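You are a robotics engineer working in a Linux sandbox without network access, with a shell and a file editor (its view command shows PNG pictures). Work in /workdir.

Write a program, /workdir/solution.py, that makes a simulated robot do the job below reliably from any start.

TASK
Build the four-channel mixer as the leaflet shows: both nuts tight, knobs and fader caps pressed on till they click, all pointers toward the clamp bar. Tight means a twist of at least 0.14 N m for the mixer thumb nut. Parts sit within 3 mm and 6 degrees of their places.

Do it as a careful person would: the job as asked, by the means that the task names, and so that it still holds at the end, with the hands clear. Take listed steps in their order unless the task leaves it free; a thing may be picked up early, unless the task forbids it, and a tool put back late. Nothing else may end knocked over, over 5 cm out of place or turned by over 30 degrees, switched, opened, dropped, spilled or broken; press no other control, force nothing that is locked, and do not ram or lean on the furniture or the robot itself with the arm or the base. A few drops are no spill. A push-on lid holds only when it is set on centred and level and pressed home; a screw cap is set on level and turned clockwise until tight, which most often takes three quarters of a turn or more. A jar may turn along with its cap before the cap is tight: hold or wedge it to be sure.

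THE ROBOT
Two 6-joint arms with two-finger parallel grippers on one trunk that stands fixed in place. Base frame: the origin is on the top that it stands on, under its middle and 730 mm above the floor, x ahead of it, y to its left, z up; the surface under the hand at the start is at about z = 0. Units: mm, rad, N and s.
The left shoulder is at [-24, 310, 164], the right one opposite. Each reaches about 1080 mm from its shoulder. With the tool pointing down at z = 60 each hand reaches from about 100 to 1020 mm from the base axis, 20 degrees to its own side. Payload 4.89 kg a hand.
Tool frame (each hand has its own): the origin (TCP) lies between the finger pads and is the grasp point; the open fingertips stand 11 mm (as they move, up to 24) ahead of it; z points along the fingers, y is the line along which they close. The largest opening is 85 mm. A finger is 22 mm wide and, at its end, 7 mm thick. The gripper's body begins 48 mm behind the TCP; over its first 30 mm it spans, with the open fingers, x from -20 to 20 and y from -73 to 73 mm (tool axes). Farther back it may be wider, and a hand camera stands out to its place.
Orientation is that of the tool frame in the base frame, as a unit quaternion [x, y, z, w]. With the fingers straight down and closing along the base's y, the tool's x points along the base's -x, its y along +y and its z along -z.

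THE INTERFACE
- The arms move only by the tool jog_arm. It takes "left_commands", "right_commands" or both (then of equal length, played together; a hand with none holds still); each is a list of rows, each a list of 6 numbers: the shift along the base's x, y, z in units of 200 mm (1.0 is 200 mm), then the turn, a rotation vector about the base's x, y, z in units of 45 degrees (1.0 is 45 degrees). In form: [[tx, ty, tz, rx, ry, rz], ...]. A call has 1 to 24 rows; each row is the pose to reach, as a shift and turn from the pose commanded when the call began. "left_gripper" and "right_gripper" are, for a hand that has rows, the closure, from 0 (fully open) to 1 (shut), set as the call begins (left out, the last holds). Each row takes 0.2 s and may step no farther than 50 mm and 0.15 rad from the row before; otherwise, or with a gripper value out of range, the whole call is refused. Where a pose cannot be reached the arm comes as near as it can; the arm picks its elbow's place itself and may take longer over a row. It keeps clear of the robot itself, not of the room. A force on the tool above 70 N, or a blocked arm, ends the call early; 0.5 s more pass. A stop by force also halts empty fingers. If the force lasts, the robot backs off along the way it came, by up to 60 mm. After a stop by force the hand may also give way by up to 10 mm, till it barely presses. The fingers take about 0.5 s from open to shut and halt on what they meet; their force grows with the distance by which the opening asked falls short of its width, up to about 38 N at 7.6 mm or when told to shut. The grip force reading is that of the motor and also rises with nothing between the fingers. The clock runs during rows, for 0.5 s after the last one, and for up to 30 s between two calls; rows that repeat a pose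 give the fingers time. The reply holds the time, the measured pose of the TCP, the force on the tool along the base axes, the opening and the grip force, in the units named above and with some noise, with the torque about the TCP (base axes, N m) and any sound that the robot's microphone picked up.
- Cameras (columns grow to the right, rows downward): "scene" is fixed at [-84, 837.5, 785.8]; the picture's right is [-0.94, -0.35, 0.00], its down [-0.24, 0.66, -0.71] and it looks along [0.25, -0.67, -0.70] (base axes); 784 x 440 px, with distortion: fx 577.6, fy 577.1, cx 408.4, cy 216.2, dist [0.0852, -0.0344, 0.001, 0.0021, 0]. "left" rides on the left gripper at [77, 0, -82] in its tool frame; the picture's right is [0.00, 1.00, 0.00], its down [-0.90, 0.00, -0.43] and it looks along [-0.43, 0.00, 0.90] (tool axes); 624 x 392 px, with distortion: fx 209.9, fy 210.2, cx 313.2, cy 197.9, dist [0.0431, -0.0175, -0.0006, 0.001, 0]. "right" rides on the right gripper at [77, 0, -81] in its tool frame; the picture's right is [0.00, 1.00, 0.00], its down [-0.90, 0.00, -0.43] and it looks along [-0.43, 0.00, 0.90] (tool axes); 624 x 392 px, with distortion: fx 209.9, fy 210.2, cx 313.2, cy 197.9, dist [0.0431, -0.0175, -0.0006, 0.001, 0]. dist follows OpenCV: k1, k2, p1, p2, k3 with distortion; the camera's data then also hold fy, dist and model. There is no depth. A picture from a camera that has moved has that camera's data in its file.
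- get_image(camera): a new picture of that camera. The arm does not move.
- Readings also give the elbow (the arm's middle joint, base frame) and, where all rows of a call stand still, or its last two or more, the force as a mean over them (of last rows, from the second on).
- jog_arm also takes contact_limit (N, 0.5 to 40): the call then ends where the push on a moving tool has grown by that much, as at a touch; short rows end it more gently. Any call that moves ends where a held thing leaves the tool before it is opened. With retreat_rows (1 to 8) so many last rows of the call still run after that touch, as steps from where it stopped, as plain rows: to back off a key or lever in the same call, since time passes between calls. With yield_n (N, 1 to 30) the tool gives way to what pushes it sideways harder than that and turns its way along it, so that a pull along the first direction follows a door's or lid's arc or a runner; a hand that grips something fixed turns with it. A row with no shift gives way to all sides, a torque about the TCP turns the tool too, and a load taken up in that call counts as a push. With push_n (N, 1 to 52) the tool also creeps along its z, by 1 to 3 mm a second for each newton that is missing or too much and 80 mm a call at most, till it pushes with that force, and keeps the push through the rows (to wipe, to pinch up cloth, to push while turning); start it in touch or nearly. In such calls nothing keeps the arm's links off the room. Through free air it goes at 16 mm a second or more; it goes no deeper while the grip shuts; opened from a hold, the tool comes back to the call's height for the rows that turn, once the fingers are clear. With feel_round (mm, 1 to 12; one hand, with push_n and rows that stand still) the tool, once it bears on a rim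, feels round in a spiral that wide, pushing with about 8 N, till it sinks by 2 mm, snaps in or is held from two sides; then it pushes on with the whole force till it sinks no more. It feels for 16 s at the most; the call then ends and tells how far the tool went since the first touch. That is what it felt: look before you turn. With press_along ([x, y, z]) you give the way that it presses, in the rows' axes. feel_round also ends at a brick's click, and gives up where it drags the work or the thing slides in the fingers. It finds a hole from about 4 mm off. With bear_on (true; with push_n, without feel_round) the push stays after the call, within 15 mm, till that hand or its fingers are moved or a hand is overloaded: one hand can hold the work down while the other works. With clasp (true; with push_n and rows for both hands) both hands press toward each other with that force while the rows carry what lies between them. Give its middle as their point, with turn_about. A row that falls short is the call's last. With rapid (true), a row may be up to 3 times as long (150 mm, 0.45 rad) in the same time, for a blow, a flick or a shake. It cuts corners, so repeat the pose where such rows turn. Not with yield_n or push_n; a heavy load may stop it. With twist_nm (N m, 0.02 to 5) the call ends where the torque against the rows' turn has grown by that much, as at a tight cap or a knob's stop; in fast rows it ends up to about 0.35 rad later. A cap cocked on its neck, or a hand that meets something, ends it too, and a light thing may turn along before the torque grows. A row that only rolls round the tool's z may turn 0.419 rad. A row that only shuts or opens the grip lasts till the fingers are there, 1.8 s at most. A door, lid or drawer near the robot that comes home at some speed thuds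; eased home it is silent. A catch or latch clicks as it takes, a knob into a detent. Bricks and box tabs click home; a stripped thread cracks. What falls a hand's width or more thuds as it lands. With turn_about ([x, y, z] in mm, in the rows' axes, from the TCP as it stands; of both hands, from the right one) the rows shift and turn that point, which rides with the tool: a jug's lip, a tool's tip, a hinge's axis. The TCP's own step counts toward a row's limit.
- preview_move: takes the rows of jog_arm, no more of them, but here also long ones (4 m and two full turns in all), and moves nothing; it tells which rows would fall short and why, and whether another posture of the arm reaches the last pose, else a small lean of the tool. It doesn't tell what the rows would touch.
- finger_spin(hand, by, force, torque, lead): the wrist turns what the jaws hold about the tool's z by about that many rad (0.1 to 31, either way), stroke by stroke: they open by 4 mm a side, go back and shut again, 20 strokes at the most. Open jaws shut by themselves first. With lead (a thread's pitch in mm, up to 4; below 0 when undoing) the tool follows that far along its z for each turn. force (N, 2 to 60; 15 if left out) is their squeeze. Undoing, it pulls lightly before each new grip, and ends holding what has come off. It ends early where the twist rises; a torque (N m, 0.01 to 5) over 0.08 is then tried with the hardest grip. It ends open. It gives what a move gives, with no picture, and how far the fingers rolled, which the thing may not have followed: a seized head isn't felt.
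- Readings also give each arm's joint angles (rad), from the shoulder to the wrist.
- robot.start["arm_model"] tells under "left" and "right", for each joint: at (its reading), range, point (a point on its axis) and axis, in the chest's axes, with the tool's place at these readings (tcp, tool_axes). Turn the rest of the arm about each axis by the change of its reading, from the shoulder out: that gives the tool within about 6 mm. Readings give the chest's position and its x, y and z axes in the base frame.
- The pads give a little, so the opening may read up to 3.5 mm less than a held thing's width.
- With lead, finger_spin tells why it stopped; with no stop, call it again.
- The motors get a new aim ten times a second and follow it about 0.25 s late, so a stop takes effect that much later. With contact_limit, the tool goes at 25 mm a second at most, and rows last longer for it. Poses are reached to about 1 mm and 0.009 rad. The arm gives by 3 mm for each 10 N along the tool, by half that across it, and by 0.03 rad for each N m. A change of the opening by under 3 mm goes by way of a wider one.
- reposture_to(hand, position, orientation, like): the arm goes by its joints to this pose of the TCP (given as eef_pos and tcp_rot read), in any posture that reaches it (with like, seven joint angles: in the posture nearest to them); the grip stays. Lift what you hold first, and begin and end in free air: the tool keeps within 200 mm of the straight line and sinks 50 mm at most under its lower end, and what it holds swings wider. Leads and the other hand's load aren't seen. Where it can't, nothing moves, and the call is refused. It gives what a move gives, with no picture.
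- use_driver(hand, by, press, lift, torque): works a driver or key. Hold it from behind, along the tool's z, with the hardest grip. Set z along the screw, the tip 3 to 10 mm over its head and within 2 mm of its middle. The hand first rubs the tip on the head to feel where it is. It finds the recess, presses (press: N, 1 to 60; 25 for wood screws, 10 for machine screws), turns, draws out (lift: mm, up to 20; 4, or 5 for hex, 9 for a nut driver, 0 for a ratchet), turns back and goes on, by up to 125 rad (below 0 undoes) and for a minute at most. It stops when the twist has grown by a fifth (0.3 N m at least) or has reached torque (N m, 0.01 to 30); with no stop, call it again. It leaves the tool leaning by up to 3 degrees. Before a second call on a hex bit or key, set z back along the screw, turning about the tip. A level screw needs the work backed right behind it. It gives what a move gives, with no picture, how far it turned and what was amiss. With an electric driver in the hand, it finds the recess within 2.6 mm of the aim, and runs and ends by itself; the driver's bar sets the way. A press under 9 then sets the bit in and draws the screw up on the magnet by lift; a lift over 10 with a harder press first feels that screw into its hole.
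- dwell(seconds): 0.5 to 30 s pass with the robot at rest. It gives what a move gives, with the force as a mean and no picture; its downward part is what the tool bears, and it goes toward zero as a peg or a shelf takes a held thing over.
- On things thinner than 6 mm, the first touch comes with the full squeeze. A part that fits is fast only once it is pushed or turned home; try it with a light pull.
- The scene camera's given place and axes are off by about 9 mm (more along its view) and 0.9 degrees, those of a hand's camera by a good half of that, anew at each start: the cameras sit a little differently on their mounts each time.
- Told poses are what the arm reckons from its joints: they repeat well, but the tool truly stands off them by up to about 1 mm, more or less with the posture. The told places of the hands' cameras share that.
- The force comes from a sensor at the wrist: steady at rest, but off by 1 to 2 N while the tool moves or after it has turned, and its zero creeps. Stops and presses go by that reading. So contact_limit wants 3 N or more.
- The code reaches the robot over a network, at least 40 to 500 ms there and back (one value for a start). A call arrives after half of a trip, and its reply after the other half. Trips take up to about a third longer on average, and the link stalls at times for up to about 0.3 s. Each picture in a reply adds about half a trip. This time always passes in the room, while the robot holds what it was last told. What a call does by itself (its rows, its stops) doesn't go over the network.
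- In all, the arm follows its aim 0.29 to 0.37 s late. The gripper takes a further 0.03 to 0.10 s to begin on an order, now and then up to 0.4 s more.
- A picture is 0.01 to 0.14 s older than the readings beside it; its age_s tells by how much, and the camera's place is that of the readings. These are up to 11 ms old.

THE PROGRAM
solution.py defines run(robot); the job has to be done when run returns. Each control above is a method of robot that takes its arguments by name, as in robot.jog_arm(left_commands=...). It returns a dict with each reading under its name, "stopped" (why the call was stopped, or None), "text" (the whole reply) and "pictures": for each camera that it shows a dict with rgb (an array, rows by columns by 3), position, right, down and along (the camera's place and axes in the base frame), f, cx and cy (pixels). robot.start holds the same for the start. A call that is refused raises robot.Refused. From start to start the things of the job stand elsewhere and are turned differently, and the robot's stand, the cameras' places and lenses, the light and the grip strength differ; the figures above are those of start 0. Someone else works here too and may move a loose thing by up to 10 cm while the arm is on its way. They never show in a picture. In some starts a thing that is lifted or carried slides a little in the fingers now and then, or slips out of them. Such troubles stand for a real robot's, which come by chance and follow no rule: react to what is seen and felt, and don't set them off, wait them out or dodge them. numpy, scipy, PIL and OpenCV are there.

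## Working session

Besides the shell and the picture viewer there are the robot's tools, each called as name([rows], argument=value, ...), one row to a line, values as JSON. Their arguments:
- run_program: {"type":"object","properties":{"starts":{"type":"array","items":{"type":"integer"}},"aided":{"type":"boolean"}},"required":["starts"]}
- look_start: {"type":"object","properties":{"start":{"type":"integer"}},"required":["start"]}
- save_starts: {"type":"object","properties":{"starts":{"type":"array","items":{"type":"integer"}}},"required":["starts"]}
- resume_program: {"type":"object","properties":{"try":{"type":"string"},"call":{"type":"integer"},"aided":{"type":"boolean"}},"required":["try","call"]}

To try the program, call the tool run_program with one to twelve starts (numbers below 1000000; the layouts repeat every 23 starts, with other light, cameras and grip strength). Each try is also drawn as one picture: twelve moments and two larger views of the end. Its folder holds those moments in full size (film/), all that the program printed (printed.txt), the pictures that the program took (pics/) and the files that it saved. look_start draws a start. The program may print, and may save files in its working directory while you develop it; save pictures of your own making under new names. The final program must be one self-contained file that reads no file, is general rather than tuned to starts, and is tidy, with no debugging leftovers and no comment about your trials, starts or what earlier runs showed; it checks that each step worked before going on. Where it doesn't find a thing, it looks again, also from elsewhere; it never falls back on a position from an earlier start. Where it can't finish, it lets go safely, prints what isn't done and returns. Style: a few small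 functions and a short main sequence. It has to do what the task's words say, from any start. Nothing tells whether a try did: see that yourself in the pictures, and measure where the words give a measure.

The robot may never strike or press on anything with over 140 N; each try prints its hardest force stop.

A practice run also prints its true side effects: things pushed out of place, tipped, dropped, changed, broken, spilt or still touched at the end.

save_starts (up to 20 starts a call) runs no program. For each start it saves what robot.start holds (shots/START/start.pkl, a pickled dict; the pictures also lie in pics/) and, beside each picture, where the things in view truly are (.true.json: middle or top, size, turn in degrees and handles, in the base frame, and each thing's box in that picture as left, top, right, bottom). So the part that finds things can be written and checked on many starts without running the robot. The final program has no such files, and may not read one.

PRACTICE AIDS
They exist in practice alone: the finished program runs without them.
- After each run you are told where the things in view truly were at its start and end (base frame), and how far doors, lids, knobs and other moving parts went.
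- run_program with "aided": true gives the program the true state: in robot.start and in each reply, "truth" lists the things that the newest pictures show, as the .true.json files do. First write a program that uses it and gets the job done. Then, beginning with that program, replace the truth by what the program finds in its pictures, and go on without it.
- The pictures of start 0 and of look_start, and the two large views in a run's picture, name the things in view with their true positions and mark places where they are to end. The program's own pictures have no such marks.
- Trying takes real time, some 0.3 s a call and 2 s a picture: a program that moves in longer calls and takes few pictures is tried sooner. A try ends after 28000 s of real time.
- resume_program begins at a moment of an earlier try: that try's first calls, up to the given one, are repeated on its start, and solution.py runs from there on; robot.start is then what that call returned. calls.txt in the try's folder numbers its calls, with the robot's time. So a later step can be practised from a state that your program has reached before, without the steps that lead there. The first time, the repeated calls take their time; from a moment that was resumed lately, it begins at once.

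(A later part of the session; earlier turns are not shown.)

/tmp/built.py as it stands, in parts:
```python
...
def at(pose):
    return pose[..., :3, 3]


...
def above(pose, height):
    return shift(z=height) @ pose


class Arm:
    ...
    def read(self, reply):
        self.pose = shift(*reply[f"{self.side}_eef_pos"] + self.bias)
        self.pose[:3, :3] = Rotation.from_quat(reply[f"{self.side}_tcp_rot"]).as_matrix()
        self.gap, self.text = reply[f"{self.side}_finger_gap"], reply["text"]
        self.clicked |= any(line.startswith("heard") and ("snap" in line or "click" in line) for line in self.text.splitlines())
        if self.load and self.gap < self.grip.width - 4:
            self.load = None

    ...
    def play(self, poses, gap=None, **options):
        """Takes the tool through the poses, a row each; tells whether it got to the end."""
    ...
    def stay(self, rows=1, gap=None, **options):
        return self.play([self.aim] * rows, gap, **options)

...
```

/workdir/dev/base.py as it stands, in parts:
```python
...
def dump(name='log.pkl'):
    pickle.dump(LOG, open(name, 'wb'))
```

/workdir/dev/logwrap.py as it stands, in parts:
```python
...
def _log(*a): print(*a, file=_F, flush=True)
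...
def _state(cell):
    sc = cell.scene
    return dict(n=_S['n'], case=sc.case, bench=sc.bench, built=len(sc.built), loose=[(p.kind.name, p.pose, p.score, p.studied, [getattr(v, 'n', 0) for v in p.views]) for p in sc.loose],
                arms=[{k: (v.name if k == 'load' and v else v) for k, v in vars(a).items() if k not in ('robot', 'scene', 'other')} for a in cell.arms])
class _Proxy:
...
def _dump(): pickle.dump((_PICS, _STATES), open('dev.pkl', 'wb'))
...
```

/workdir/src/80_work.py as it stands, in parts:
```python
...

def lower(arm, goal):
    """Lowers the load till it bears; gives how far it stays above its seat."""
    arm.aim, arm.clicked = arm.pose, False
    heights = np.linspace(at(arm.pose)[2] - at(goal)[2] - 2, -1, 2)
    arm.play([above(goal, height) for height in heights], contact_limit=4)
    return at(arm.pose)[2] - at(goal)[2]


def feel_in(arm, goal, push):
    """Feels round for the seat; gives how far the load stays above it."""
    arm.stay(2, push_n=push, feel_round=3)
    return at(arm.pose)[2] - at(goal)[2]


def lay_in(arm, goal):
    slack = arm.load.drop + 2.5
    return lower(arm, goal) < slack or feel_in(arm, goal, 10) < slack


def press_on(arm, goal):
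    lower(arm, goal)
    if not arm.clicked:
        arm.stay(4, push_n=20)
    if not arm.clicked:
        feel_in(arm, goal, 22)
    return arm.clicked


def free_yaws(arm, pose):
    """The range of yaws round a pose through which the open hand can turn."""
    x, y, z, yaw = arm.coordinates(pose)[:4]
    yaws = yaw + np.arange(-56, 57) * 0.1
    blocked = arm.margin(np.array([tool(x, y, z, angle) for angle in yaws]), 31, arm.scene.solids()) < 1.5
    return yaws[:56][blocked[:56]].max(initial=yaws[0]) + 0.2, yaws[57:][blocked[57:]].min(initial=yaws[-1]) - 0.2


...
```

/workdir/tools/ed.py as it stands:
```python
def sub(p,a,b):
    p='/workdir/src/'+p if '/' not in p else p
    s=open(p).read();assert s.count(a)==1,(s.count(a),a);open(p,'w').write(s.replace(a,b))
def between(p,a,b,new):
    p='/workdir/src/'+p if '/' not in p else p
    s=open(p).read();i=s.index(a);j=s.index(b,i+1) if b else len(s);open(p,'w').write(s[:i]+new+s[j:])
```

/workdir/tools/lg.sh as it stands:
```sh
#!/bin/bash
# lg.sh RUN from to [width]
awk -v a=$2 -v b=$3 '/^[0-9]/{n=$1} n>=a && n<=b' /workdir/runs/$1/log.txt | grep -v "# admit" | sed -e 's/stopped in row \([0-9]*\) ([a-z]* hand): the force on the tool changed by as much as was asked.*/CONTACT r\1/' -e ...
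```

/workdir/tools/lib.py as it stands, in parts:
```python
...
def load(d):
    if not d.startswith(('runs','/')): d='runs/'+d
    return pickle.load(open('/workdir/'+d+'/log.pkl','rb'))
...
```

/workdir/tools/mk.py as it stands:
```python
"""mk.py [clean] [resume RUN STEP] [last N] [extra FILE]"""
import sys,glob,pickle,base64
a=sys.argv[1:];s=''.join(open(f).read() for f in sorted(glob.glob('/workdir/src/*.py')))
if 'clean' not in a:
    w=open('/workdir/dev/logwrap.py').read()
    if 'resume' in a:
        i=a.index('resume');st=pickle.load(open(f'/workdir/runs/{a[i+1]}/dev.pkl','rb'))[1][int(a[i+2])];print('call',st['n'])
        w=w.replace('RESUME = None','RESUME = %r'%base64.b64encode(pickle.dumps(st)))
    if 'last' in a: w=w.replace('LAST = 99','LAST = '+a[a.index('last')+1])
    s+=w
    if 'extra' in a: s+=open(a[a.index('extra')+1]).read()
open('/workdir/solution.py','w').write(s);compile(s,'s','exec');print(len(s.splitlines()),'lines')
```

run_program(starts=[0,21,16,7], aided=true)

```text
start 0: the program crashed; ended at 123 s after 53 calls; force stops 0; side effects: none; picture: runs/017_start0/film.png
truly, at the start (base frame, mm): red channel strip middle [293.0, 331.0, 35.0], turned -88.0 degrees; yellow channel strip middle [293.0, 195.0, 35.0], turned -91.0 degrees; green channel strip middle [290.0, 471.0, 31.0], turned 17.0 degrees; blue channel strip middle [293.0, 263.0, 35.0], turned -92.0 degrees; clamp bar middle [217.0, -230.0, 14.0], turned -90.0 degrees; mixer thumb nut middle [317.0, -359.0, 16.0], turned -100.0 degrees; red mixer knob middle [403.0, -379.0, 9.0], turned -26.0 degrees; yellow mixer knob middle [312.0, -195.0, 18.0], turned 121.0 degrees; green mixer knob middle [469.0, -30.0, 9.0], turned -57.0 degrees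; green mixer knob middle [406.0, -304.0, 9.0], turned -91.0 degrees; blue mixer knob middle [454.0, -267.0, 9.0], turned 5.0 degrees; blue mixer knob middle [171.0, -18.0, 8.0], turned 94.0 degrees; fader cap middle [448.0, -80.0, 7.0], turned 151.0 degrees; fader cap middle [408.0, -104.0, 11.0], turned 64.0 degrees; fader cap middle [470.0, -127.0, 7.0], turned 147.0 degrees; fader cap middle [153.0, -217.0, 7.0], turned -77.0 degrees
truly, at the end (base frame, mm): red channel strip middle [291.0, 92.0, 46.0], turned -90.0 degrees; yellow channel strip middle [293.0, 195.0, 35.0], turned -91.0 degrees; green channel strip middle [290.0, 471.0, 31.0], turned 17.0 degrees; blue channel strip middle [293.0, 263.0, 35.0], turned -92.0 degrees; clamp bar middle [217.0, -230.0, 14.0], turned -90.0 degrees; mixer thumb nut middle [317.0, -359.0, 16.0], turned -100.0 degrees; red mixer knob middle [403.0, -379.0, 9.0], turned -26.0 degrees; yellow mixer knob middle [312.0, -195.0, 18.0], turned 121.0 degrees; green mixer knob middle [469.0, -30.0, 9.0], turned -57.0 degrees; green mixer knob middle [406.0, -304.0, 9.0], turned -91.0 degrees; blue mixer knob middle [454.0, -267.0, 9.0], turned 5.0 degrees; blue mixer knob middle [171.0, -18.0, 8.0], turned 94.0 degrees; fader cap middle [448.0, -80.0, 7.0], turned 151.0 degrees; fader cap middle [408.0, -104.0, 11.0], turned 63.0 degrees; fader cap middle [470.0, -127.0, 7.0], turned 147.0 degrees; fader cap middle [153.0, -217.0, 7.0], turned -77.0 degrees
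1397, in _begin
    _STATES[len(cell.scene.built)] = _state(cell); _log('=== STEP', len(cell.scene.built), step.kind.name, 'call', _S['n'], 't', _S['clock']); _dump()
                                                                                                                                               ~~~~~^^
  File "solution.py", line 1398, in _dump
    def _dump(): pickle.dump((_PICS, _STATES), open('dev.pkl', 'wb'))
                 ~~~~~~~~~~~^^^^^^^^^^^^^^^^^^^^^^^^^^^^^^^^^^^^^^^^^
_pickle.PicklingError: Can't pickle <class '<run_path>.Grip'>: import of module '<run_path>' failed

Traceback (most recent call last):
  File "solution.py", line 1436, in run
    _dump(); print('calls', _S['n'], 'clock', _S['clock'], 'cpu', round(time.process_time()))
    ~~~~~^^
  File "solution.py", line 1398, in _dump
    def _dump(): pickle.dump((_PICS, _STATES), open('dev.pkl', 'wb'))
                 ~~~~~~~~~~~^^^^^^^^^^^^^^^^^^^^^^^^^^^^^^^^^^^^^^^^^
_pickle.PicklingError: Can't pickle <class '<run_path>.Grip'>: import of module '<run_path>' failed

start 21: the program crashed; ended at 110 s after 64 calls; force stops 0; side effects: none; picture: runs/017_start21/film.png
truly, at the start (base frame, mm): red channel strip middle [193.0, 245.0, 35.0], turned -1.0 degrees; yellow channel strip middle [293.0, 95.0, 35.0], turned -91.0 degrees; green channel strip middle [291.0, 375.0, 31.0], turned -152.0 degrees; blue channel strip middle [293.0, 163.0, 35.0], turned -92.0 degrees; clamp bar middle [180.0, -199.0, 5.0], turned 89.0 degrees; mixer thumb nut middle [466.0, -393.0, 7.0], turned -25.0 degrees; mixer thumb nut middle [280.0, -447.0, 16.0], turned 142.0 degrees; red mixer knob middle [439.0, -469.0, 9.0], turned -31.0 degrees; red mixer knob middle [446.0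, -97.0, 9.0], turned 30.0 degrees; yellow mixer knob middle [476.0, -216.0, 9.0], turned 128.0 degrees; yellow mixer knob middle [416.0, -529.0, 9.0], turned -83.0 degrees; green mixer knob middle [90.0, -227.0, 9.0], turned -131.0 degrees; green mixer knob middle [417.0, -155.0, 9.0], turned 29.0 degrees; blue mixer knob middle [296.0, -537.0, 9.0], turned -74.0 degrees; blue mixer knob middle [383.0, -495.0, 8.0], turned 169.0 degrees; fader cap middle [116.0, -13.0, 7.0], turned -79.0 degrees
truly, at the end (base frame, mm): red channel strip middle [293.0, -11.0, 46.0], turned -90.0 degrees; yellow channel strip middle [293.0, 95.0, 35.0], turned -91.0 degrees; green channel strip middle [291.0, 375.0, 31.0], turned -152.0 degrees; blue channel strip middle [293.0, 163.0, 35.0], turned -92.0 degrees; clamp bar middle [180.0, -199.0, 5.0], turned 89.0 degrees; mixer thumb nut middle [466.0, -393.0, 7.0], turned -25.0 degrees; mixer thumb nut middle [280.0, -447.0, 16.0], turned 142.0 degrees; red mixer knob middle [439.0, -469.0, 9.0], turned -31.0 degrees; red mixer knob middle [446.0, -97.0, 9.0], turned 30.0 degrees; yellow mixer knob middle [476.0, -216.0, 9.0], turned 128.0 degrees; yellow mixer knob middle [416.0, -529.0, 9.0], turned -83.0 degrees; green mixer knob middle [90.0, -227.0, 9.0], turned -131.0 degrees; green mixer knob middle [417.0, -155.0, 9.0], turned 29.0 degrees; blue mixer knob middle [296.0, -537.0, 9.0], turned -74.0 degrees; blue mixer knob middle [383.0, -495.0, 8.0], turned 169.0 degrees; fader cap middle [116.0, -13.0, 7.0], turned -79.0 degrees
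1397, in _begin
    _STATES[len(cell.scene.built)] = _state(cell); _log('=== STEP', len(cell.scene.built), step.kind.name, 'call', _S['n'], 't', _S['clock']); _dump()
                                                                                                                                               ~~~~~^^
  File "solution.py", line 1398, in _dump
    def _dump(): pickle.dump((_PICS, _STATES), open('dev.pkl', 'wb'))
                 ~~~~~~~~~~~^^^^^^^^^^^^^^^^^^^^^^^^^^^^^^^^^^^^^^^^^
_pickle.PicklingError: Can't pickle <class '<run_path>.Grip'>: import of module '<run_path>' failed

Traceback (most recent call last):
  File "solution.py", line 1436, in run
    _dump(); print('calls', _S['n'], 'clock', _S['clock'], 'cpu', round(time.process_time()))
    ~~~~~^^
  File "solution.py", line 1398, in _dump
    def _dump(): pickle.dump((_PICS, _STATES), open('dev.pkl', 'wb'))
                 ~~~~~~~~~~~^^^^^^^^^^^^^^^^^^^^^^^^^^^^^^^^^^^^^^^^^
_pickle.PicklingError: Can't pickle <class '<run_path>.Grip'>: import of module '<run_path>' failed

start 16: the program crashed; ended at 124 s after 53 calls; force stops 0; side effects: none; picture: runs/017_start16/film.png
truly, at the start (base frame, mm): red channel strip middle [293.0, 281.0, 35.0], turned -88.0 degrees; yellow channel strip middle [293.0, 145.0, 35.0], turned -91.0 degrees; green channel strip middle [313.0, 424.0, 18.0], turned 90.0 degrees; blue channel strip middle [293.0, 213.0, 35.0], turned -92.0 degrees; clamp bar middle [447.0, -369.0, 5.0], turned 91.0 degrees; mixer thumb nut middle [115.0, -147.0, 7.0], turned -40.0 degrees; mixer thumb nut middle [461.0, -225.0, 7.0], turned 157.0 degrees; red mixer knob middle [165.0, -217.0, 9.0], turned 168.0 degrees; red mixer knob middle [231.0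, -407.0, 18.0], turned 173.0 degrees; yellow mixer knob middle [447.0, -142.0, 9.0], turned 32.0 degrees; yellow mixer knob middle [431.0, -13.0, 9.0], turned 124.0 degrees; green mixer knob middle [407.0, -177.0, 9.0], turned -14.0 degrees; green mixer knob middle [132.0, -41.0, 9.0], turned 119.0 degrees; blue mixer knob middle [273.0, -477.0, 9.0], turned -120.0 degrees; blue mixer knob middle [276.0, -345.0, 18.0], turned -11.0 degrees; fader cap middle [345.0, -237.0, 16.0], turned -141.0 degrees
truly, at the end (base frame, mm): red channel strip middle [292.0, 41.0, 46.0], turned -90.0 degrees; yellow channel strip middle [293.0, 145.0, 35.0], turned -91.0 degrees; green channel strip middle [313.0, 424.0, 18.0], turned 90.0 degrees; blue channel strip middle [293.0, 213.0, 35.0], turned -92.0 degrees; clamp bar middle [447.0, -369.0, 5.0], turned 91.0 degrees; mixer thumb nut middle [461.0, -225.0, 7.0], turned 157.0 degrees; red mixer knob middle [165.0, -217.0, 9.0], turned 168.0 degrees; red mixer knob middle [231.0, -407.0, 18.0], turned 173.0 degrees; yellow mixer knob middle [447.0, -142.0, 9.0], turned 32.0 degrees; yellow mixer knob middle [431.0, -13.0, 9.0], turned 124.0 degrees; green mixer knob middle [407.0, -177.0, 9.0], turned -14.0 degrees; green mixer knob middle [132.0, -41.0, 9.0], turned 119.0 degrees; blue mixer knob middle [273.0, -477.0, 9.0], turned -120.0 degrees; blue mixer knob middle [276.0, -345.0, 18.0], turned -11.0 degrees; fader cap middle [345.0, -237.0, 16.0], turned -141.0 degrees; fader cap middle [163.0, -312.0, 7.0], turned -155.0 degrees
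1397, in _begin
    _STATES[len(cell.scene.built)] = _state(cell); _log('=== STEP', len(cell.scene.built), step.kind.name, 'call', _S['n'], 't', _S['clock']); _dump()
                                                                                                                                               ~~~~~^^
  File "solution.py", line 1398, in _dump
    def _dump(): pickle.dump((_PICS, _STATES), open('dev.pkl', 'wb'))
                 ~~~~~~~~~~~^^^^^^^^^^^^^^^^^^^^^^^^^^^^^^^^^^^^^^^^^
_pickle.PicklingError: Can't pickle <class '<run_path>.Grip'>: import of module '<run_path>' failed

Traceback (most recent call last):
  File "solution.py", line 1436, in run
    _dump(); print('calls', _S['n'], 'clock', _S['clock'], 'cpu', round(time.process_time()))
    ~~~~~^^
  File "solution.py", line 1398, in _dump
    def _dump(): pickle.dump((_PICS, _STATES), open('dev.pkl', 'wb'))
                 ~~~~~~~~~~~^^^^^^^^^^^^^^^^^^^^^^^^^^^^^^^^^^^^^^^^^
_pickle.PicklingError: Can't pickle <class '<run_path>.Grip'>: import of module '<run_path>' failed

start 7: the program crashed; ended at 105 s after 53 calls; force stops 0; side effects: none; picture: runs/017_start7/film.png
truly, at the start (base frame, mm): red channel strip middle [293.0, 331.0, 35.0], turned -88.0 degrees; yellow channel strip middle [144.0, 206.0, 26.0], turned 160.0 degrees; green channel strip middle [325.0, 468.0, 31.0], turned -20.0 degrees; blue channel strip middle [293.0, 263.0, 35.0], turned -92.0 degrees; clamp bar middle [223.0, -392.0, 12.0], turned 85.0 degrees; mixer thumb nut middle [447.0, -266.0, 7.0], turned -97.0 degrees; mixer thumb nut middle [484.0, -95.0, 7.0], turned -6.0 degrees; red mixer knob middle [406.0, -148.0, 9.0], turned -179.0 degrees; red mixer knob middle [353.0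, -398.0, 9.0], turned 91.0 degrees; yellow mixer knob middle [486.0, -348.0, 9.0], turned 115.0 degrees; yellow mixer knob middle [354.0, -272.0, 18.0], turned -5.0 degrees; green mixer knob middle [147.0, -136.0, 9.0], turned -30.0 degrees; green mixer knob middle [113.0, -22.0, 9.0], turned 78.0 degrees; blue mixer knob middle [434.0, -74.0, 9.0], turned -102.0 degrees; blue mixer knob middle [317.0, -318.0, 18.0], turned 79.0 degrees; fader cap middle [270.0, -419.0, 7.0], turned 31.0 degrees
truly, at the end (base frame, mm): red channel strip middle [293.0, 89.0, 46.0], turned -90.0 degrees; yellow channel strip middle [144.0, 206.0, 26.0], turned 160.0 degrees; green channel strip middle [325.0, 468.0, 31.0], turned -20.0 degrees; blue channel strip middle [293.0, 263.0, 35.0], turned -92.0 degrees; clamp bar middle [223.0, -392.0, 12.0], turned 85.0 degrees; mixer thumb nut middle [447.0, -266.0, 7.0], turned -97.0 degrees; mixer thumb nut middle [484.0, -95.0, 7.0], turned -6.0 degrees; red mixer knob middle [406.0, -148.0, 9.0], turned -179.0 degrees; red mixer knob middle [353.0, -398.0, 9.0], turned 91.0 degrees; yellow mixer knob middle [486.0, -348.0, 9.0], turned 115.0 degrees; yellow mixer knob middle [354.0, -272.0, 18.0], turned -5.0 degrees; green mixer knob middle [147.0, -136.0, 9.0], turned -30.0 degrees; green mixer knob middle [113.0, -22.0, 9.0], turned 78.0 degrees; blue mixer knob middle [434.0, -74.0, 9.0], turned -102.0 degrees; blue mixer knob middle [317.0, -318.0, 18.0], turned 79.0 degrees; fader cap middle [270.0, -419.0, 7.0], turned 31.0 degrees
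1397, in _begin
    _STATES[len(cell.scene.built)] = _state(cell); _log('=== STEP', len(cell.scene.built), step.kind.name, 'call', _S['n'], 't', _S['clock']); _dump()
                                                                                                                                               ~~~~~^^
  File "solution.py", line 1398, in _dump
    def _dump(): pickle.dump((_PICS, _STATES), open('dev.pkl', 'wb'))
                 ~~~~~~~~~~~^^^^^^^^^^^^^^^^^^^^^^^^^^^^^^^^^^^^^^^^^
_pickle.PicklingError: Can't pickle <class '<run_path>.Grip'>: import of module '<run_path>' failed

Traceback (most recent call last):
  File "solution.py", line 1436, in run
    _dump(); print('calls', _S['n'], 'clock', _S['clock'], 'cpu', round(time.process_time()))
    ~~~~~^^
  File "solution.py", line 1398, in _dump
    def _dump(): pickle.dump((_PICS, _STATES), open('dev.pkl', 'wb'))
                 ~~~~~~~~~~~^^^^^^^^^^^^^^^^^^^^^^^^^^^^^^^^^^^^^^^^^
_pickle.PicklingError: Can't pickle <class '<run_path>.Grip'>: import of module '<run_path>' failed
```

```bash
cd /workdir; python - <<'E'
exec(open('tools/ed.py').read())
sub('/workdir/dev/logwrap.py',"(v.name if k == 'load' and v else v)","(v.name if k == 'load' and v else (v.pose, v.width, v.opening) if k == 'grip' and isinstance(v, Grip) else v)")
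sub('/workdir/dev/logwrap.py',"def _dump(): pickle.dump((_PICS, _STATES), open('dev.pkl', 'wb'))","def _dump():\n    try: pickle.dump((_PICS, _STATES), open('dev.pkl', 'wb'))\n    except Exception as e: _log('DUMPERR', e)")
E
tools/lg.sh 017_start0 38 60 260; tools/lg.sh 017_start21 38 70 230;  tools/lg.sh 017_start16 45 70 230
```

```text
38 PIC right survey
39 52s r survey>go g=0.0 n=3 [329.7 -367.8 250.7 y-0 t0] gap 0.0 F [-0.2, 0.7, -0.9] Tz 0.0 
   # survey missing [] (52s cpu)
=== STEP 0 red strip call 39 t 52.3
   # plan red strip [292.5 330.7 43.0 y2 t0] s0.68 E(-0.5 -0.3 -0.0 y-0.2 T0) left w37 o49 c0.5 [292.5 330.7 60.9 y2 t0] -> place 
40 84s l fetch>come_down>go g=49.0 n=5 [293.3 331.6 97.0 y2 t0] gap 48.8 F [-0.1, 0.2, 0.1] Tz 0.01 
41 PIC left fetch>come_down
   # review red strip [292.5 330.7 43.0 y2 t0] s0.68 E(-0.5 -0.3 -0.0 y-0.2 T0) -> True missing [] 
42 87s l fetch>come_down n=1 [293.6 330.7 83.4 y2 t1] gap 48.8 F [0.1, 0.2, 0.0] Tz 0.0 
43 89s l fetch cl=8 n=2 [293.8 330.6 61.3 y2 t0] gap 48.8 F [-0.4, -0.3, 0.1] Tz -0.01 
44 91s l fetch g=0.0 n=1 [293.7 330.7 61.5 y2 t1] gap 36.7 F [-0.2, -0.3, 0.3] Tz 0.01 
45 92s l fetch n=2 [292.8 330.5 97.0 y2 t0] gap 36.7 F [0.0, -0.3, -2.0] Tz 0.0 
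   # fetch OK 
46 96s l line_up>go n=11 [293.2 89.0 114.8 y0 t0] gap 36.7 F [-0.1, -0.4, -1.2] Tz 0.04 
47 PIC left line_up
   # measure_hold True [-0.27  0.02 18.83] [-0.   0.  -0.1] [293.2 88.9 96.3 y0 t0] E(0.2 -0.1 -0.7 y-0.6 T0) 
   # follow_case True 292.9 31.4 -0.20 
48 97s l line_up n=1 [293.7 88.4 111.3 y-0 t0] gap 36.7 F [-0.3, 0.0, -0.8] Tz -0.02 
   # line_up [292.9 88.4 72.9 y-0 t0] 
49 99s l lay_in>lower cl=4 n=2 [293.2 88.9 101.1 y-0 t1] gap 36.7 F [-0.1, -0.3, -1.6] Tz 0.02 CONTACT r2
50 119s l lay_in>feel_in push_n=10 feel_round=3 n=2 [291.8 92.2 77.2 y0 t1] gap 36.7 F [-3.3, -8.9, 1.6] Tz 0.44 the left: [-1.5, 3.3, 0.0]
   # lay_in OK 
51 121s l let_go g=42.7 n=2 [291.8 92.1 77.2 y0 t1] gap 43.1 F [0.4, 0.0, -0.3] Tz 0.0 
52 122s l let_go n=2 [292.2 94.7 112.4 y0 t1] gap 43.1 F [0.4, -0.4, -0.9] Tz 0.01 
53 PIC left 
   # follow_case True 291.4 34.4 0.27 
   # sits_right OK E(0.1 -0.6 0.1 y0.3 T0) 
   # build_in OK 
=== STEP 1 yellow strip call 53 t 122.4
Traceback (most recent call last):
  File "solution.py", line 1434, in run
    try: _run(_Proxy(robot))
         ~~~~^^^^^^^^^^^^^^^
  File "solution.py", line 1335, in run
    do_step(cell, step)
    ~~~~~~~^^^^^^^^^^^^
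  File "solution.py", line 1432, in step_
    if not any(step is s for s in cell.scene.built): inner(cell, step)
                                                     ~~~~~^^^^^^^^^^^^
  File "solution.py", line 1382, in new
    if before: before(*a)
               ~~~~~~^^^^
  File "solution.py", line 1397, in _begin
    _STATES[len(cell.scene.built)] = _state(cell); _log('=== STEP', len(cell.scene.built), step.kind.name, 'call', _S['n'], 't', _S['clock']); _dump()
                                                                                                                                               ~~~~~^^
  File "solution.py", line 1398, in _dump
    def _dump(): pickle.dump((_PICS, _STATES), open('dev.pkl', 'wb'))
                 ~~~~~~~~~~~^^^^^^^^^^^^^^^^^^^^^^^^^^^^^^^^^^^^^^^^^
_pickle.PicklingError: Can't pickle <class '<run_path>.Grip'>: import of module '<run_path>' failed

38 PIC right survey
39 45s r survey>go g=0.0 n=3 [329.5 -468.5 249.4 y-0 t0] gap 0.0 F [0.8, 0.0, -0.2] Tz 0.0 
   # survey missing [] (54s cpu)
=== STEP 0 red strip call 39 t 45.3
   # plan red strip [193.9 245.0 43.6 y89 t0] s0.59 E(0.9 -0.1 0.6 y-0.2 T0) left w37 o49 c0.9 [193.8 240.5 60.9 y89 t15] -> [148.6 135.9 34.0 y104 t0] (6s cpu)
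40 77s l fetch>come_down>go g=49.0 n=7 [193.0 240.2 97.1 y89 t15] gap 48.7 F [0.3, -2.9, 3.2] Tz 0.06 
41 PIC left fetch>come_down
   # review red strip [193.9 245.0 43.6 y89 t0] s0.59 E(0.9 -0.1 0.6 y-0.2 T0) -> True missing [] 
42 80s l fetch>come_down n=1 [192.5 240.5 82.4 y89 t15] gap 48.7 F [0.0, -2.1, 2.9] Tz 0.04 
43 81s l fetch cl=8 n=2 [193.0 240.5 60.9 y89 t15] gap 48.7 F [0.8, -0.4, 0.5] Tz 0.03 
44 83s l fetch g=0.0 n=1 [192.9 240.4 61.0 y89 t15] gap 36.9 F [-1.0, 0.4, 3.5] Tz -0.02 
45 84s l fetch n=2 [192.4 240.7 96.0 y89 t15] gap 36.9 F [0.6, -0.7, -1.7] Tz 0.02 
   # fetch OK 
46 85s l set_down>go n=4 [149.2 130.9 70.9 y104 t15] gap 36.9 F [-0.4, -0.6, -0.4] Tz -0.01 
47 PIC left set_down
   # measure_hold True [ 0.25  0.04 17.89] [-0.   0.   0.4] [149.2 135.5 53.9 y104 t0] E(1.1 -0.5 0.9 y-0.1 T0) 
48 88s l set_down cl=4 n=2 [149.0 131.3 51.7 y104 t15] gap 36.9 F [-0.1, -0.3, -0.5] Tz -0.01 CONTACT r2
49 89s l set_down>let_go g=48.9 n=2 [149.0 131.4 51.7 y104 t15] gap 49.3 F [0.1, 0.3, -0.1] Tz 0.0 
50 90s l set_down>let_go n=2 [149.2 131.3 88.3 y104 t15] gap 49.3 F [0.3, -0.4, -0.5] Tz -0.01 
   # plan red strip [149.2 135.5 34.0 y104 t0] s1.00 E(1.1 -0.5 -19.0 y-0.1 T0) left w37 o49 c0.4 [149.3 135.4 51.9 y104 t0] -> place 
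51 91s l fetch>come_down>go g=49.0 n=2 [148.9 134.9 88.5 y104 t0] gap 49.3 F [0.3, -0.9, 0.7] Tz 0.0 
52 PIC left fetch>come_down
   # review red strip [149.2 135.5 34.0 y104 t0] s1.00 E(1.1 -0.5 -0.0 y-0.1 T0) -> True missing [] 
53 93s l fetch>come_down n=1 [147.6 136.5 73.6 y104 t0] gap 49.3 F [-0.2, -0.9, 0.2] Tz -0.02 
54 94s l fetch cl=8 n=2 [147.4 136.7 51.7 y104 t0] gap 49.3 F [0.3, 1.0, -0.2] Tz 0.0 
55 96s l fetch g=0.0 n=1 [147.3 136.8 51.8 y104 t0] gap 36.9 F [0.6, 0.6, 0.0] Tz 0.02 
56 97s l fetch n=2 [147.8 136.7 87.8 y104 t0] gap 36.9 F [0.1, -0.6, -2.1] Tz -0.02 
   # fetch OK 
57 101s l line_up>go n=18 [292.4 -10.6 114.0 y-0 t0] gap 36.9 F [1.0, 3.4, -4.9] Tz -0.07 
58 PIC left line_up
   # measure_hold True [ 0.91  0.17 17.15] [-0.  -0.  -0.2] [292.2 -10.2 97.0 y-0 t0] E(0.2 0.8 1.0 y-0.1 T1) 
   # follow_case True 293.2 -67.7 -0.28 
59 103s l line_up n=1 [293.5 -11.3 109.4 y-0 t0] gap 36.9 F [0.9, 3.5, -5.1] Tz -0.07 
   # line_up [294.4 -10.9 71.1 y-0 t0] 
60 104s l lay_in>lower cl=4 n=2 [294.1 -11.7 100.5 y-1 t0] gap 36.9 F [0.0, -0.1, -1.0] Tz 0.0 CONTACT r2
61 108s l lay_in>feel_in push_n=10 feel_round=3 n=2 [294.0 -11.7 76.2 y-0 t2] gap 36.9 F [-1.0, -0.7, 0.9] Tz -0.02 the left: [0.5, -0.7, -22.5] | stopped in row 2 (left hand): it sank and bears again, or is held from two sides
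   # lay_in OK 
62 109s l let_go g=42.9 n=2 [294.1 -11.7 76.2 y-0 t2] gap 43.1 F [-0.7, -0.6, 0.2] Tz 0.0 
63 110s l let_go n=2 [294.0 -11.9 112.0 y-0 t2] gap 43.1 F [-0.1, 0.2, 0.0] Tz 0.0 
64 PIC left 
   # follow_case True 293.2 -67.9 -0.28 
   # sits_right OK E(0.5 0.1 -0.0 y-0.3 T0) 
   # build_in OK 
=== STEP 1 yellow strip call 64 t 109.9
Traceback (most recent call last):
  File "solution.py", line 1434, in run
    try: _run(_Proxy(robot))
         ~~~~^^^^^^^^^^^^^^^
  File "solution.py", line 1335, in run
    do_step(cell, step)
    ~~~~~~~^^^^^^^^^^^^
  File "solution.py", line 1432, in step_
    if not any(step is s for s in cell.scene.built): inner(cell, step)
                                                     ~~~~~^^^^^^^^^^^^
  File "solution.py", line 1382, in new
    if before: before(*a)
               ~~~~~~^^^^
  File "solution.py", line 1397, in _begin
    _STATES[len(cell.scene.built)] = _state(cell); _log('=== STEP', len(cell.scene.built), step.kind.name, 'call', _S['n'], 't', _S['clock']); _dump()
                                                                                                                                               ~~~~~^^
  File "solution.py", line 1398, in _dump
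    def _dump(): pickle.dump((_PICS, _STATES), open('dev.pkl', 'wb'))
                 ~~~~~~~~~~~^^^^^^^^^^^^^^^^^^^^^^^^^^^^^^^^^^^^^^^^^
_pickle.PicklingError: Can't pickle <class '<run_path>.Grip'>: import of module '<run_path>' failed

45 92s l fetch n=2 [292.8 280.2 96.4 y2 t0] gap 36.9 F [0.0, 0.1, -1.5] Tz -0.01 
   # fetch OK 
46 95s l line_up>go n=11 [292.9 38.6 114.8 y0 t0] gap 36.9 F [0.0, 0.2, -0.9] Tz 0.01 
47 PIC left line_up
   # measure_hold True [-0.2   0.11 17.89] [-0.  -0.  -0.1] [292.5 38.5 96.6 y0 t0] E(-0.5 -0.4 -0.4 y0.2 T0) 
   # follow_case True 292.3 -18.9 -0.07 
48 97s l line_up n=1 [293.0 38.9 110.1 y0 t0] gap 36.9 F [0.0, 0.2, -1.0] Tz 0.0 
   # line_up [292.2 37.9 72.0 y-0 t0] 
49 99s l lay_in>lower cl=4 n=2 [292.6 38.7 100.4 y-0 t0] gap 36.9 F [-0.3, 1.9, -1.7] Tz 0.06 CONTACT r2
50 120s l lay_in>feel_in push_n=10 feel_round=3 n=2 [292.1 40.3 77.3 y-0 t0] gap 37.2 F [3.2, -6.0, 0.5] Tz 0.67 the left: [-0.8, 2.3, 0.2]
   # lay_in OK 
51 122s l let_go g=43.2 n=2 [292.1 40.2 77.3 y-0 t0] gap 43.2 F [0.0, 0.1, -0.1] Tz -0.04 
52 123s l let_go n=2 [290.7 42.1 112.1 y-1 t0] gap 43.2 F [-0.1, 0.1, -0.5] Tz -0.03 
53 PIC left 
   # follow_case True 292.3 -17.2 0.34 
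   # sits_right OK E(-0.0 -1.2 0.1 y0.3 T0) 
   # build_in OK 
=== STEP 1 yellow strip call 53 t 123.2
Traceback (most recent call last):
  File "solution.py", line 1434, in run
    try: _run(_Proxy(robot))
         ~~~~^^^^^^^^^^^^^^^
  File "solution.py", line 1335, in run
    do_step(cell, step)
    ~~~~~~~^^^^^^^^^^^^
  File "solution.py", line 1432, in step_
    if not any(step is s for s in cell.scene.built): inner(cell, step)
                                                     ~~~~~^^^^^^^^^^^^
  File "solution.py", line 1382, in new
    if before: before(*a)
               ~~~~~~^^^^
  File "solution.py", line 1397, in _begin
    _STATES[len(cell.scene.built)] = _state(cell); _log('=== STEP', len(cell.scene.built), step.kind.name, 'call', _S['n'], 't', _S['clock']); _dump()
                                                                                                                                               ~~~~~^^
  File "solution.py", line 1398, in _dump
    def _dump(): pickle.dump((_PICS, _STATES), open('dev.pkl', 'wb'))
                 ~~~~~~~~~~~^^^^^^^^^^^^^^^^^^^^^^^^^^^^^^^^^^^^^^^^^
_pickle.PicklingError: Can't pickle <class '<run_path>.Grip'>: import of module '<run_path>' failed
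```

```bash
cd /workdir; grep -h "lay_in" runs/015_start*/log.txt runs/017_start7/log.txt | grep -v "#" | sed -e 's/stopped in row \([0-9]*\) ([a-z]* hand): the force on the tool changed by as much as was asked/CONTACT r\1/' | cut -c1-220; grep -h "^49 " runs/017_start0/log.txt; grep -n "^ *\(49\|50\)" runs/017_start0/calls.txt | cut -c1-400
```

```text
49 94s l lay_in>lower contact_limit=4 n=2 [292.6 88.7 76.6 y-0 t0] gap 36.7 F [0.3, 0.1, 1.2] Tz 0.02 CONTACT r2; the commanded pose now lies on the row's line, as far along as the tool got
62 113s l lay_in>lower contact_limit=4 n=2 [292.5 50.9 76.5 y0 t0] gap 36.7 F [0.1, -0.9, 1.4] Tz -0.02 CONTACT r2; the commanded pose now lies on the row's line, as far along as the tool got
76 139s l lay_in>lower contact_limit=4 n=2 [291.3 13.2 76.4 y179 t0] gap 37.2 F [0.2, -0.9, 0.3] Tz -0.01 CONTACT r2; the commanded pose now lies on the row's line, as far along as the tool got
108 211s l lay_in>lower contact_limit=4 n=2 [292.5 -24.4 76.4 y0 t0] gap 36.7 F [0.0, 0.0, 0.3] Tz -0.03 CONTACT r2; the commanded pose now lies on the row's line, as far along as the tool got
124 234s r lay_in>lower contact_limit=4 n=2 [352.3 23.3 98.3 y-90 t0] gap 16.0 F [0.3, 1.0, 0.2] Tz -0.04 CONTACT r2; the commanded pose now lies on the row's line, as far along as the tool got
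125 251s r lay_in>lower push_n=10 feel_round=4 n=2 [351.8 23.0 97.7 y-90 t0] gap 16.0 F [0.0, 0.2, 7.9] Tz 0.22 the right tool went since the first touch: [-0.7, -0.4, -0.5]
132 259s r lay_in>lower contact_limit=4 n=2 [352.2 22.9 97.7 y-90 t0] gap 16.0 F [-0.2, 1.0, -0.3] Tz -0.01 CONTACT r2; the commanded pose now lies on the row's line, as far along as the tool got
133 276s r lay_in>lower push_n=10 feel_round=4 n=2 [351.9 21.1 97.0 y-91 t0] gap 16.0 F [1.3, -0.2, 7.0] Tz 0.15 the right tool went since the first touch: [-0.7, -1.1, -0.7]
138 282s r lay_in>lower contact_limit=4 n=2 [352.5 21.0 97.0 y-90 t0] gap 16.0 F [-0.6, 0.3, -0.3] Tz 0.03 CONTACT r2; the commanded pose now lies on the row's line, as far along as the tool got
139 299s r lay_in>lower push_n=10 feel_round=4 n=2 [351.5 20.9 96.1 y-91 t0] gap 16.0 F [0.1, -0.6, 7.7] Tz 0.0 the right tool went since the first touch: [-0.8, 0.0, -0.7]
158 324s r lay_in>lower contact_limit=4 n=2 [351.5 29.8 97.4 y-90 t0] gap 16.0 F [0.2, -0.3, -0.7] Tz 0.0 CONTACT r2; the commanded pose now lies on the row's line, as far along as the tool got
159 342s r lay_in>lower push_n=10 feel_round=4 n=2 [350.4 27.4 89.9 y-88 t0] gap 16.0 F [0.4, 1.3, 6.9] Tz -0.15 the right tool went since the first touch: [-1.1, -3.0, -0.1]
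170 354s r lay_in>lower contact_limit=4 n=2 [352.2 19.4 96.3 y-90 t5] gap 16.0 F [-0.8, -0.9, -1.3] Tz -0.02 CONTACT r2; the commanded pose now lies on the row's line, as far along as the tool got
171 372s r lay_in>lower push_n=10 feel_round=4 n=2 [354.4 20.6 89.5 y-90 t5] gap 16.0 F [-0.1, 1.6, 5.8] Tz 0.03 the right tool went since the first touch: [1.9, 0.3, -0.2]
180 381s r lay_in>lower contact_limit=4 n=2 [351.8 11.9 96.5 y-89 t10] gap 16.0 F [-1.7, -0.1, -1.5] Tz -0.04 CONTACT r2; the commanded pose now lies on the row's line, as far along as the tool got
181 392s r lay_in>lower push_n=10 feel_round=4 n=2 [349.9 3.1 89.9 y-86 t10] gap 16.0 F [2.3, 1.6, 8.4] Tz 0.03 the right tool went since the first touch: [-1.9, -9.9, -0.1]
198 416s r lay_in>lower contact_limit=4 n=2 [351.9 33.5 97.5 y-90 t0] gap 16.0 F [0.4, 0.5, -1.1] Tz 0.0 CONTACT r2; the commanded pose now lies on the row's line, as far along as the tool got
199 430s r lay_in>lower push_n=10 feel_round=4 n=2 [347.3 25.9 88.8 y-88 t0] gap 16.0 F [2.1, -0.1, 7.5] Tz 0.02 the right tool went since the first touch: [-4.9, -7.6, 0.2]
210 442s r lay_in>lower contact_limit=4 n=2 [352.3 64.2 86.6 y-90 t6] gap 16.0 F [0.5, 1.4, 1.8] Tz 0.0 CONTACT r2; the commanded pose now lies on the row's line, as far along as the tool got
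211 446s r lay_in>lower push_n=10 feel_round=4 n=2 [353.4 63.7 80.1 y-90 t7] gap 16.0 F [0.7, -0.3, 1.0] Tz -0.01 the right tool went since the first touch: [1.0, -0.4, -6.5] | stopped in row 2 (right hand): it sank and 
49 101s l lay_in>lower contact_limit=4 n=2 [293.4 88.7 77.0 y-0 t0] gap 36.8 F [-0.2, -0.3, 1.1] Tz -0.01 CONTACT r2; the commanded pose now lies on the row's line, as far along as the tool got
62 120s l lay_in>lower contact_limit=4 n=2 [292.0 50.8 77.1 y-1 t0] gap 37.1 F [0.2, -0.4, 1.1] Tz -0.01 CONTACT r2; the commanded pose now lies on the row's line, as far along as the tool got
49 84s l lay_in>lower contact_limit=4 n=2 [293.6 88.5 77.2 y-0 t0] gap 36.9 F [0.0, -1.2, 0.2] Tz -0.02 CONTACT r2; the commanded pose now lies on the row's line, as far along as the tool got
76 128s r lay_in>lower contact_limit=4 n=2 [293.7 51.5 76.6 y-180 t0] gap 36.9 F [0.3, -0.6, 1.2] Tz 0.02 CONTACT r2; the commanded pose now lies on the row's line, as far along as the tool got
49 92s l lay_in>lower contact_limit=4 n=2 [293.4 88.9 100.3 y-0 t0] gap 36.8 F [-0.3, 0.0, -1.8] Tz -0.01 CONTACT r1; the commanded pose now lies on the row's line, as far along as the tool got
50 100s l lay_in>lower push_n=10 feel_round=4 n=2 [292.6 88.7 76.3 y-1 t1] gap 37.2 F [0.1, 0.6, 0.5] Tz 0.08 the left tool went since the first touch: [-0.8, -0.5, -0.2] | stopped in row 2 (left hand): it sank and bears
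63 123s l lay_in>lower contact_limit=4 n=2 [292.9 51.0 76.8 y-0 t0] gap 36.8 F [-0.4, -0.2, 0.8] Tz -0.01 CONTACT r2; the commanded pose now lies on the row's line, as far along as the tool got
76 146s l lay_in>lower contact_limit=4 n=2 [292.7 12.9 76.7 y0 t0] gap 36.8 F [-0.1, -0.1, 1.1] Tz 0.02 CONTACT r2; the commanded pose now lies on the row's line, as far along as the tool got
89 168s l lay_in>lower contact_limit=4 n=2 [292.6 -24.2 76.7 y0 t0] gap 36.8 F [-0.6, 0.1, 0.7] Tz 0.0 CONTACT r2; the commanded pose now lies on the row's line, as far along as the tool got
121 222s r lay_in>lower contact_limit=4 n=2 [353.4 32.1 81.7 y-90 t0] gap 16.0 F [0.5, -0.5, 1.5] Tz -0.02 
49 94s l lay_in>lower contact_limit=4 n=2 [293.3 89.6 100.2 y-0 t0] gap 36.8 F [-2.2, 0.4, -2.2] Tz 0.01 CONTACT r2; the commanded pose now lies on the row's line, as far along as the tool got
50 102s l lay_in>feel_in push_n=10 feel_round=3 n=2 [291.8 88.6 76.8 y-0 t1] gap 37.2 F [-0.4, 0.3, 0.5] Tz 0.02 the left tool went since the first touch: [-1.4, -0.6, 0.1] | stopped in row 2 (left hand): it sank and bea
49 99s l lay_in>lower contact_limit=4 n=2 [293.2 88.9 101.1 y-0 t1] gap 36.7 F [-0.1, -0.3, -1.6] Tz 0.02 stopped in row 2 (left hand): the force on the tool changed by as much as was asked; the commanded pose now lies on the row's line, as far along as the tool got
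49:49 99.0 s jog_arm
50:50 119.3 s jog_arm
```

```bash
cd /workdir; python - <<'E'
exec(open('tools/ed.py').read())
between('80_work.py','def lower(arm, goal):','def free_yaws','''def lower(arm, goal):
    """Lowers the load till it bears, past what it only brushes; gives how far it stays above its seat."""
    before, arm.clicked = np.inf, False
    while arm.load.drop + 2.5 < (height := at(arm.pose)[2] - at(goal)[2]) < before - 1.5:
        before, arm.aim = height, arm.pose
        arm.play([above(goal, height - 2), above(goal, -1)], contact_limit=4)
    return height


def feel_in(arm, goal, push):
    """Feels round for the seat; gives how far the load stays above it."""
    arm.stay(2, push_n=push, feel_round=3)
    return at(arm.pose)[2] - at(goal)[2]


def lay_in(arm, goal):
    slack = arm.load.drop + 2.5
    return lower(arm, goal) < slack or feel_in(arm, goal, 10) < slack


def press_on(arm, goal):
    lower(arm, goal)
    if not arm.clicked:
        arm.stay(4, push_n=20)
    if not arm.clicked:
        feel_in(arm, goal, 22)
    return arm.clicked


''')
sub('80_work.py','''    before, arm.clicked = np.inf, False
    while arm.load.drop + 2.5 <''','''    before, slack, arm.clicked = np.inf, arm.load.drop + 2.5, False
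    while slack <''')
E
python tools/mk.py
```

```text
1439 lines
```

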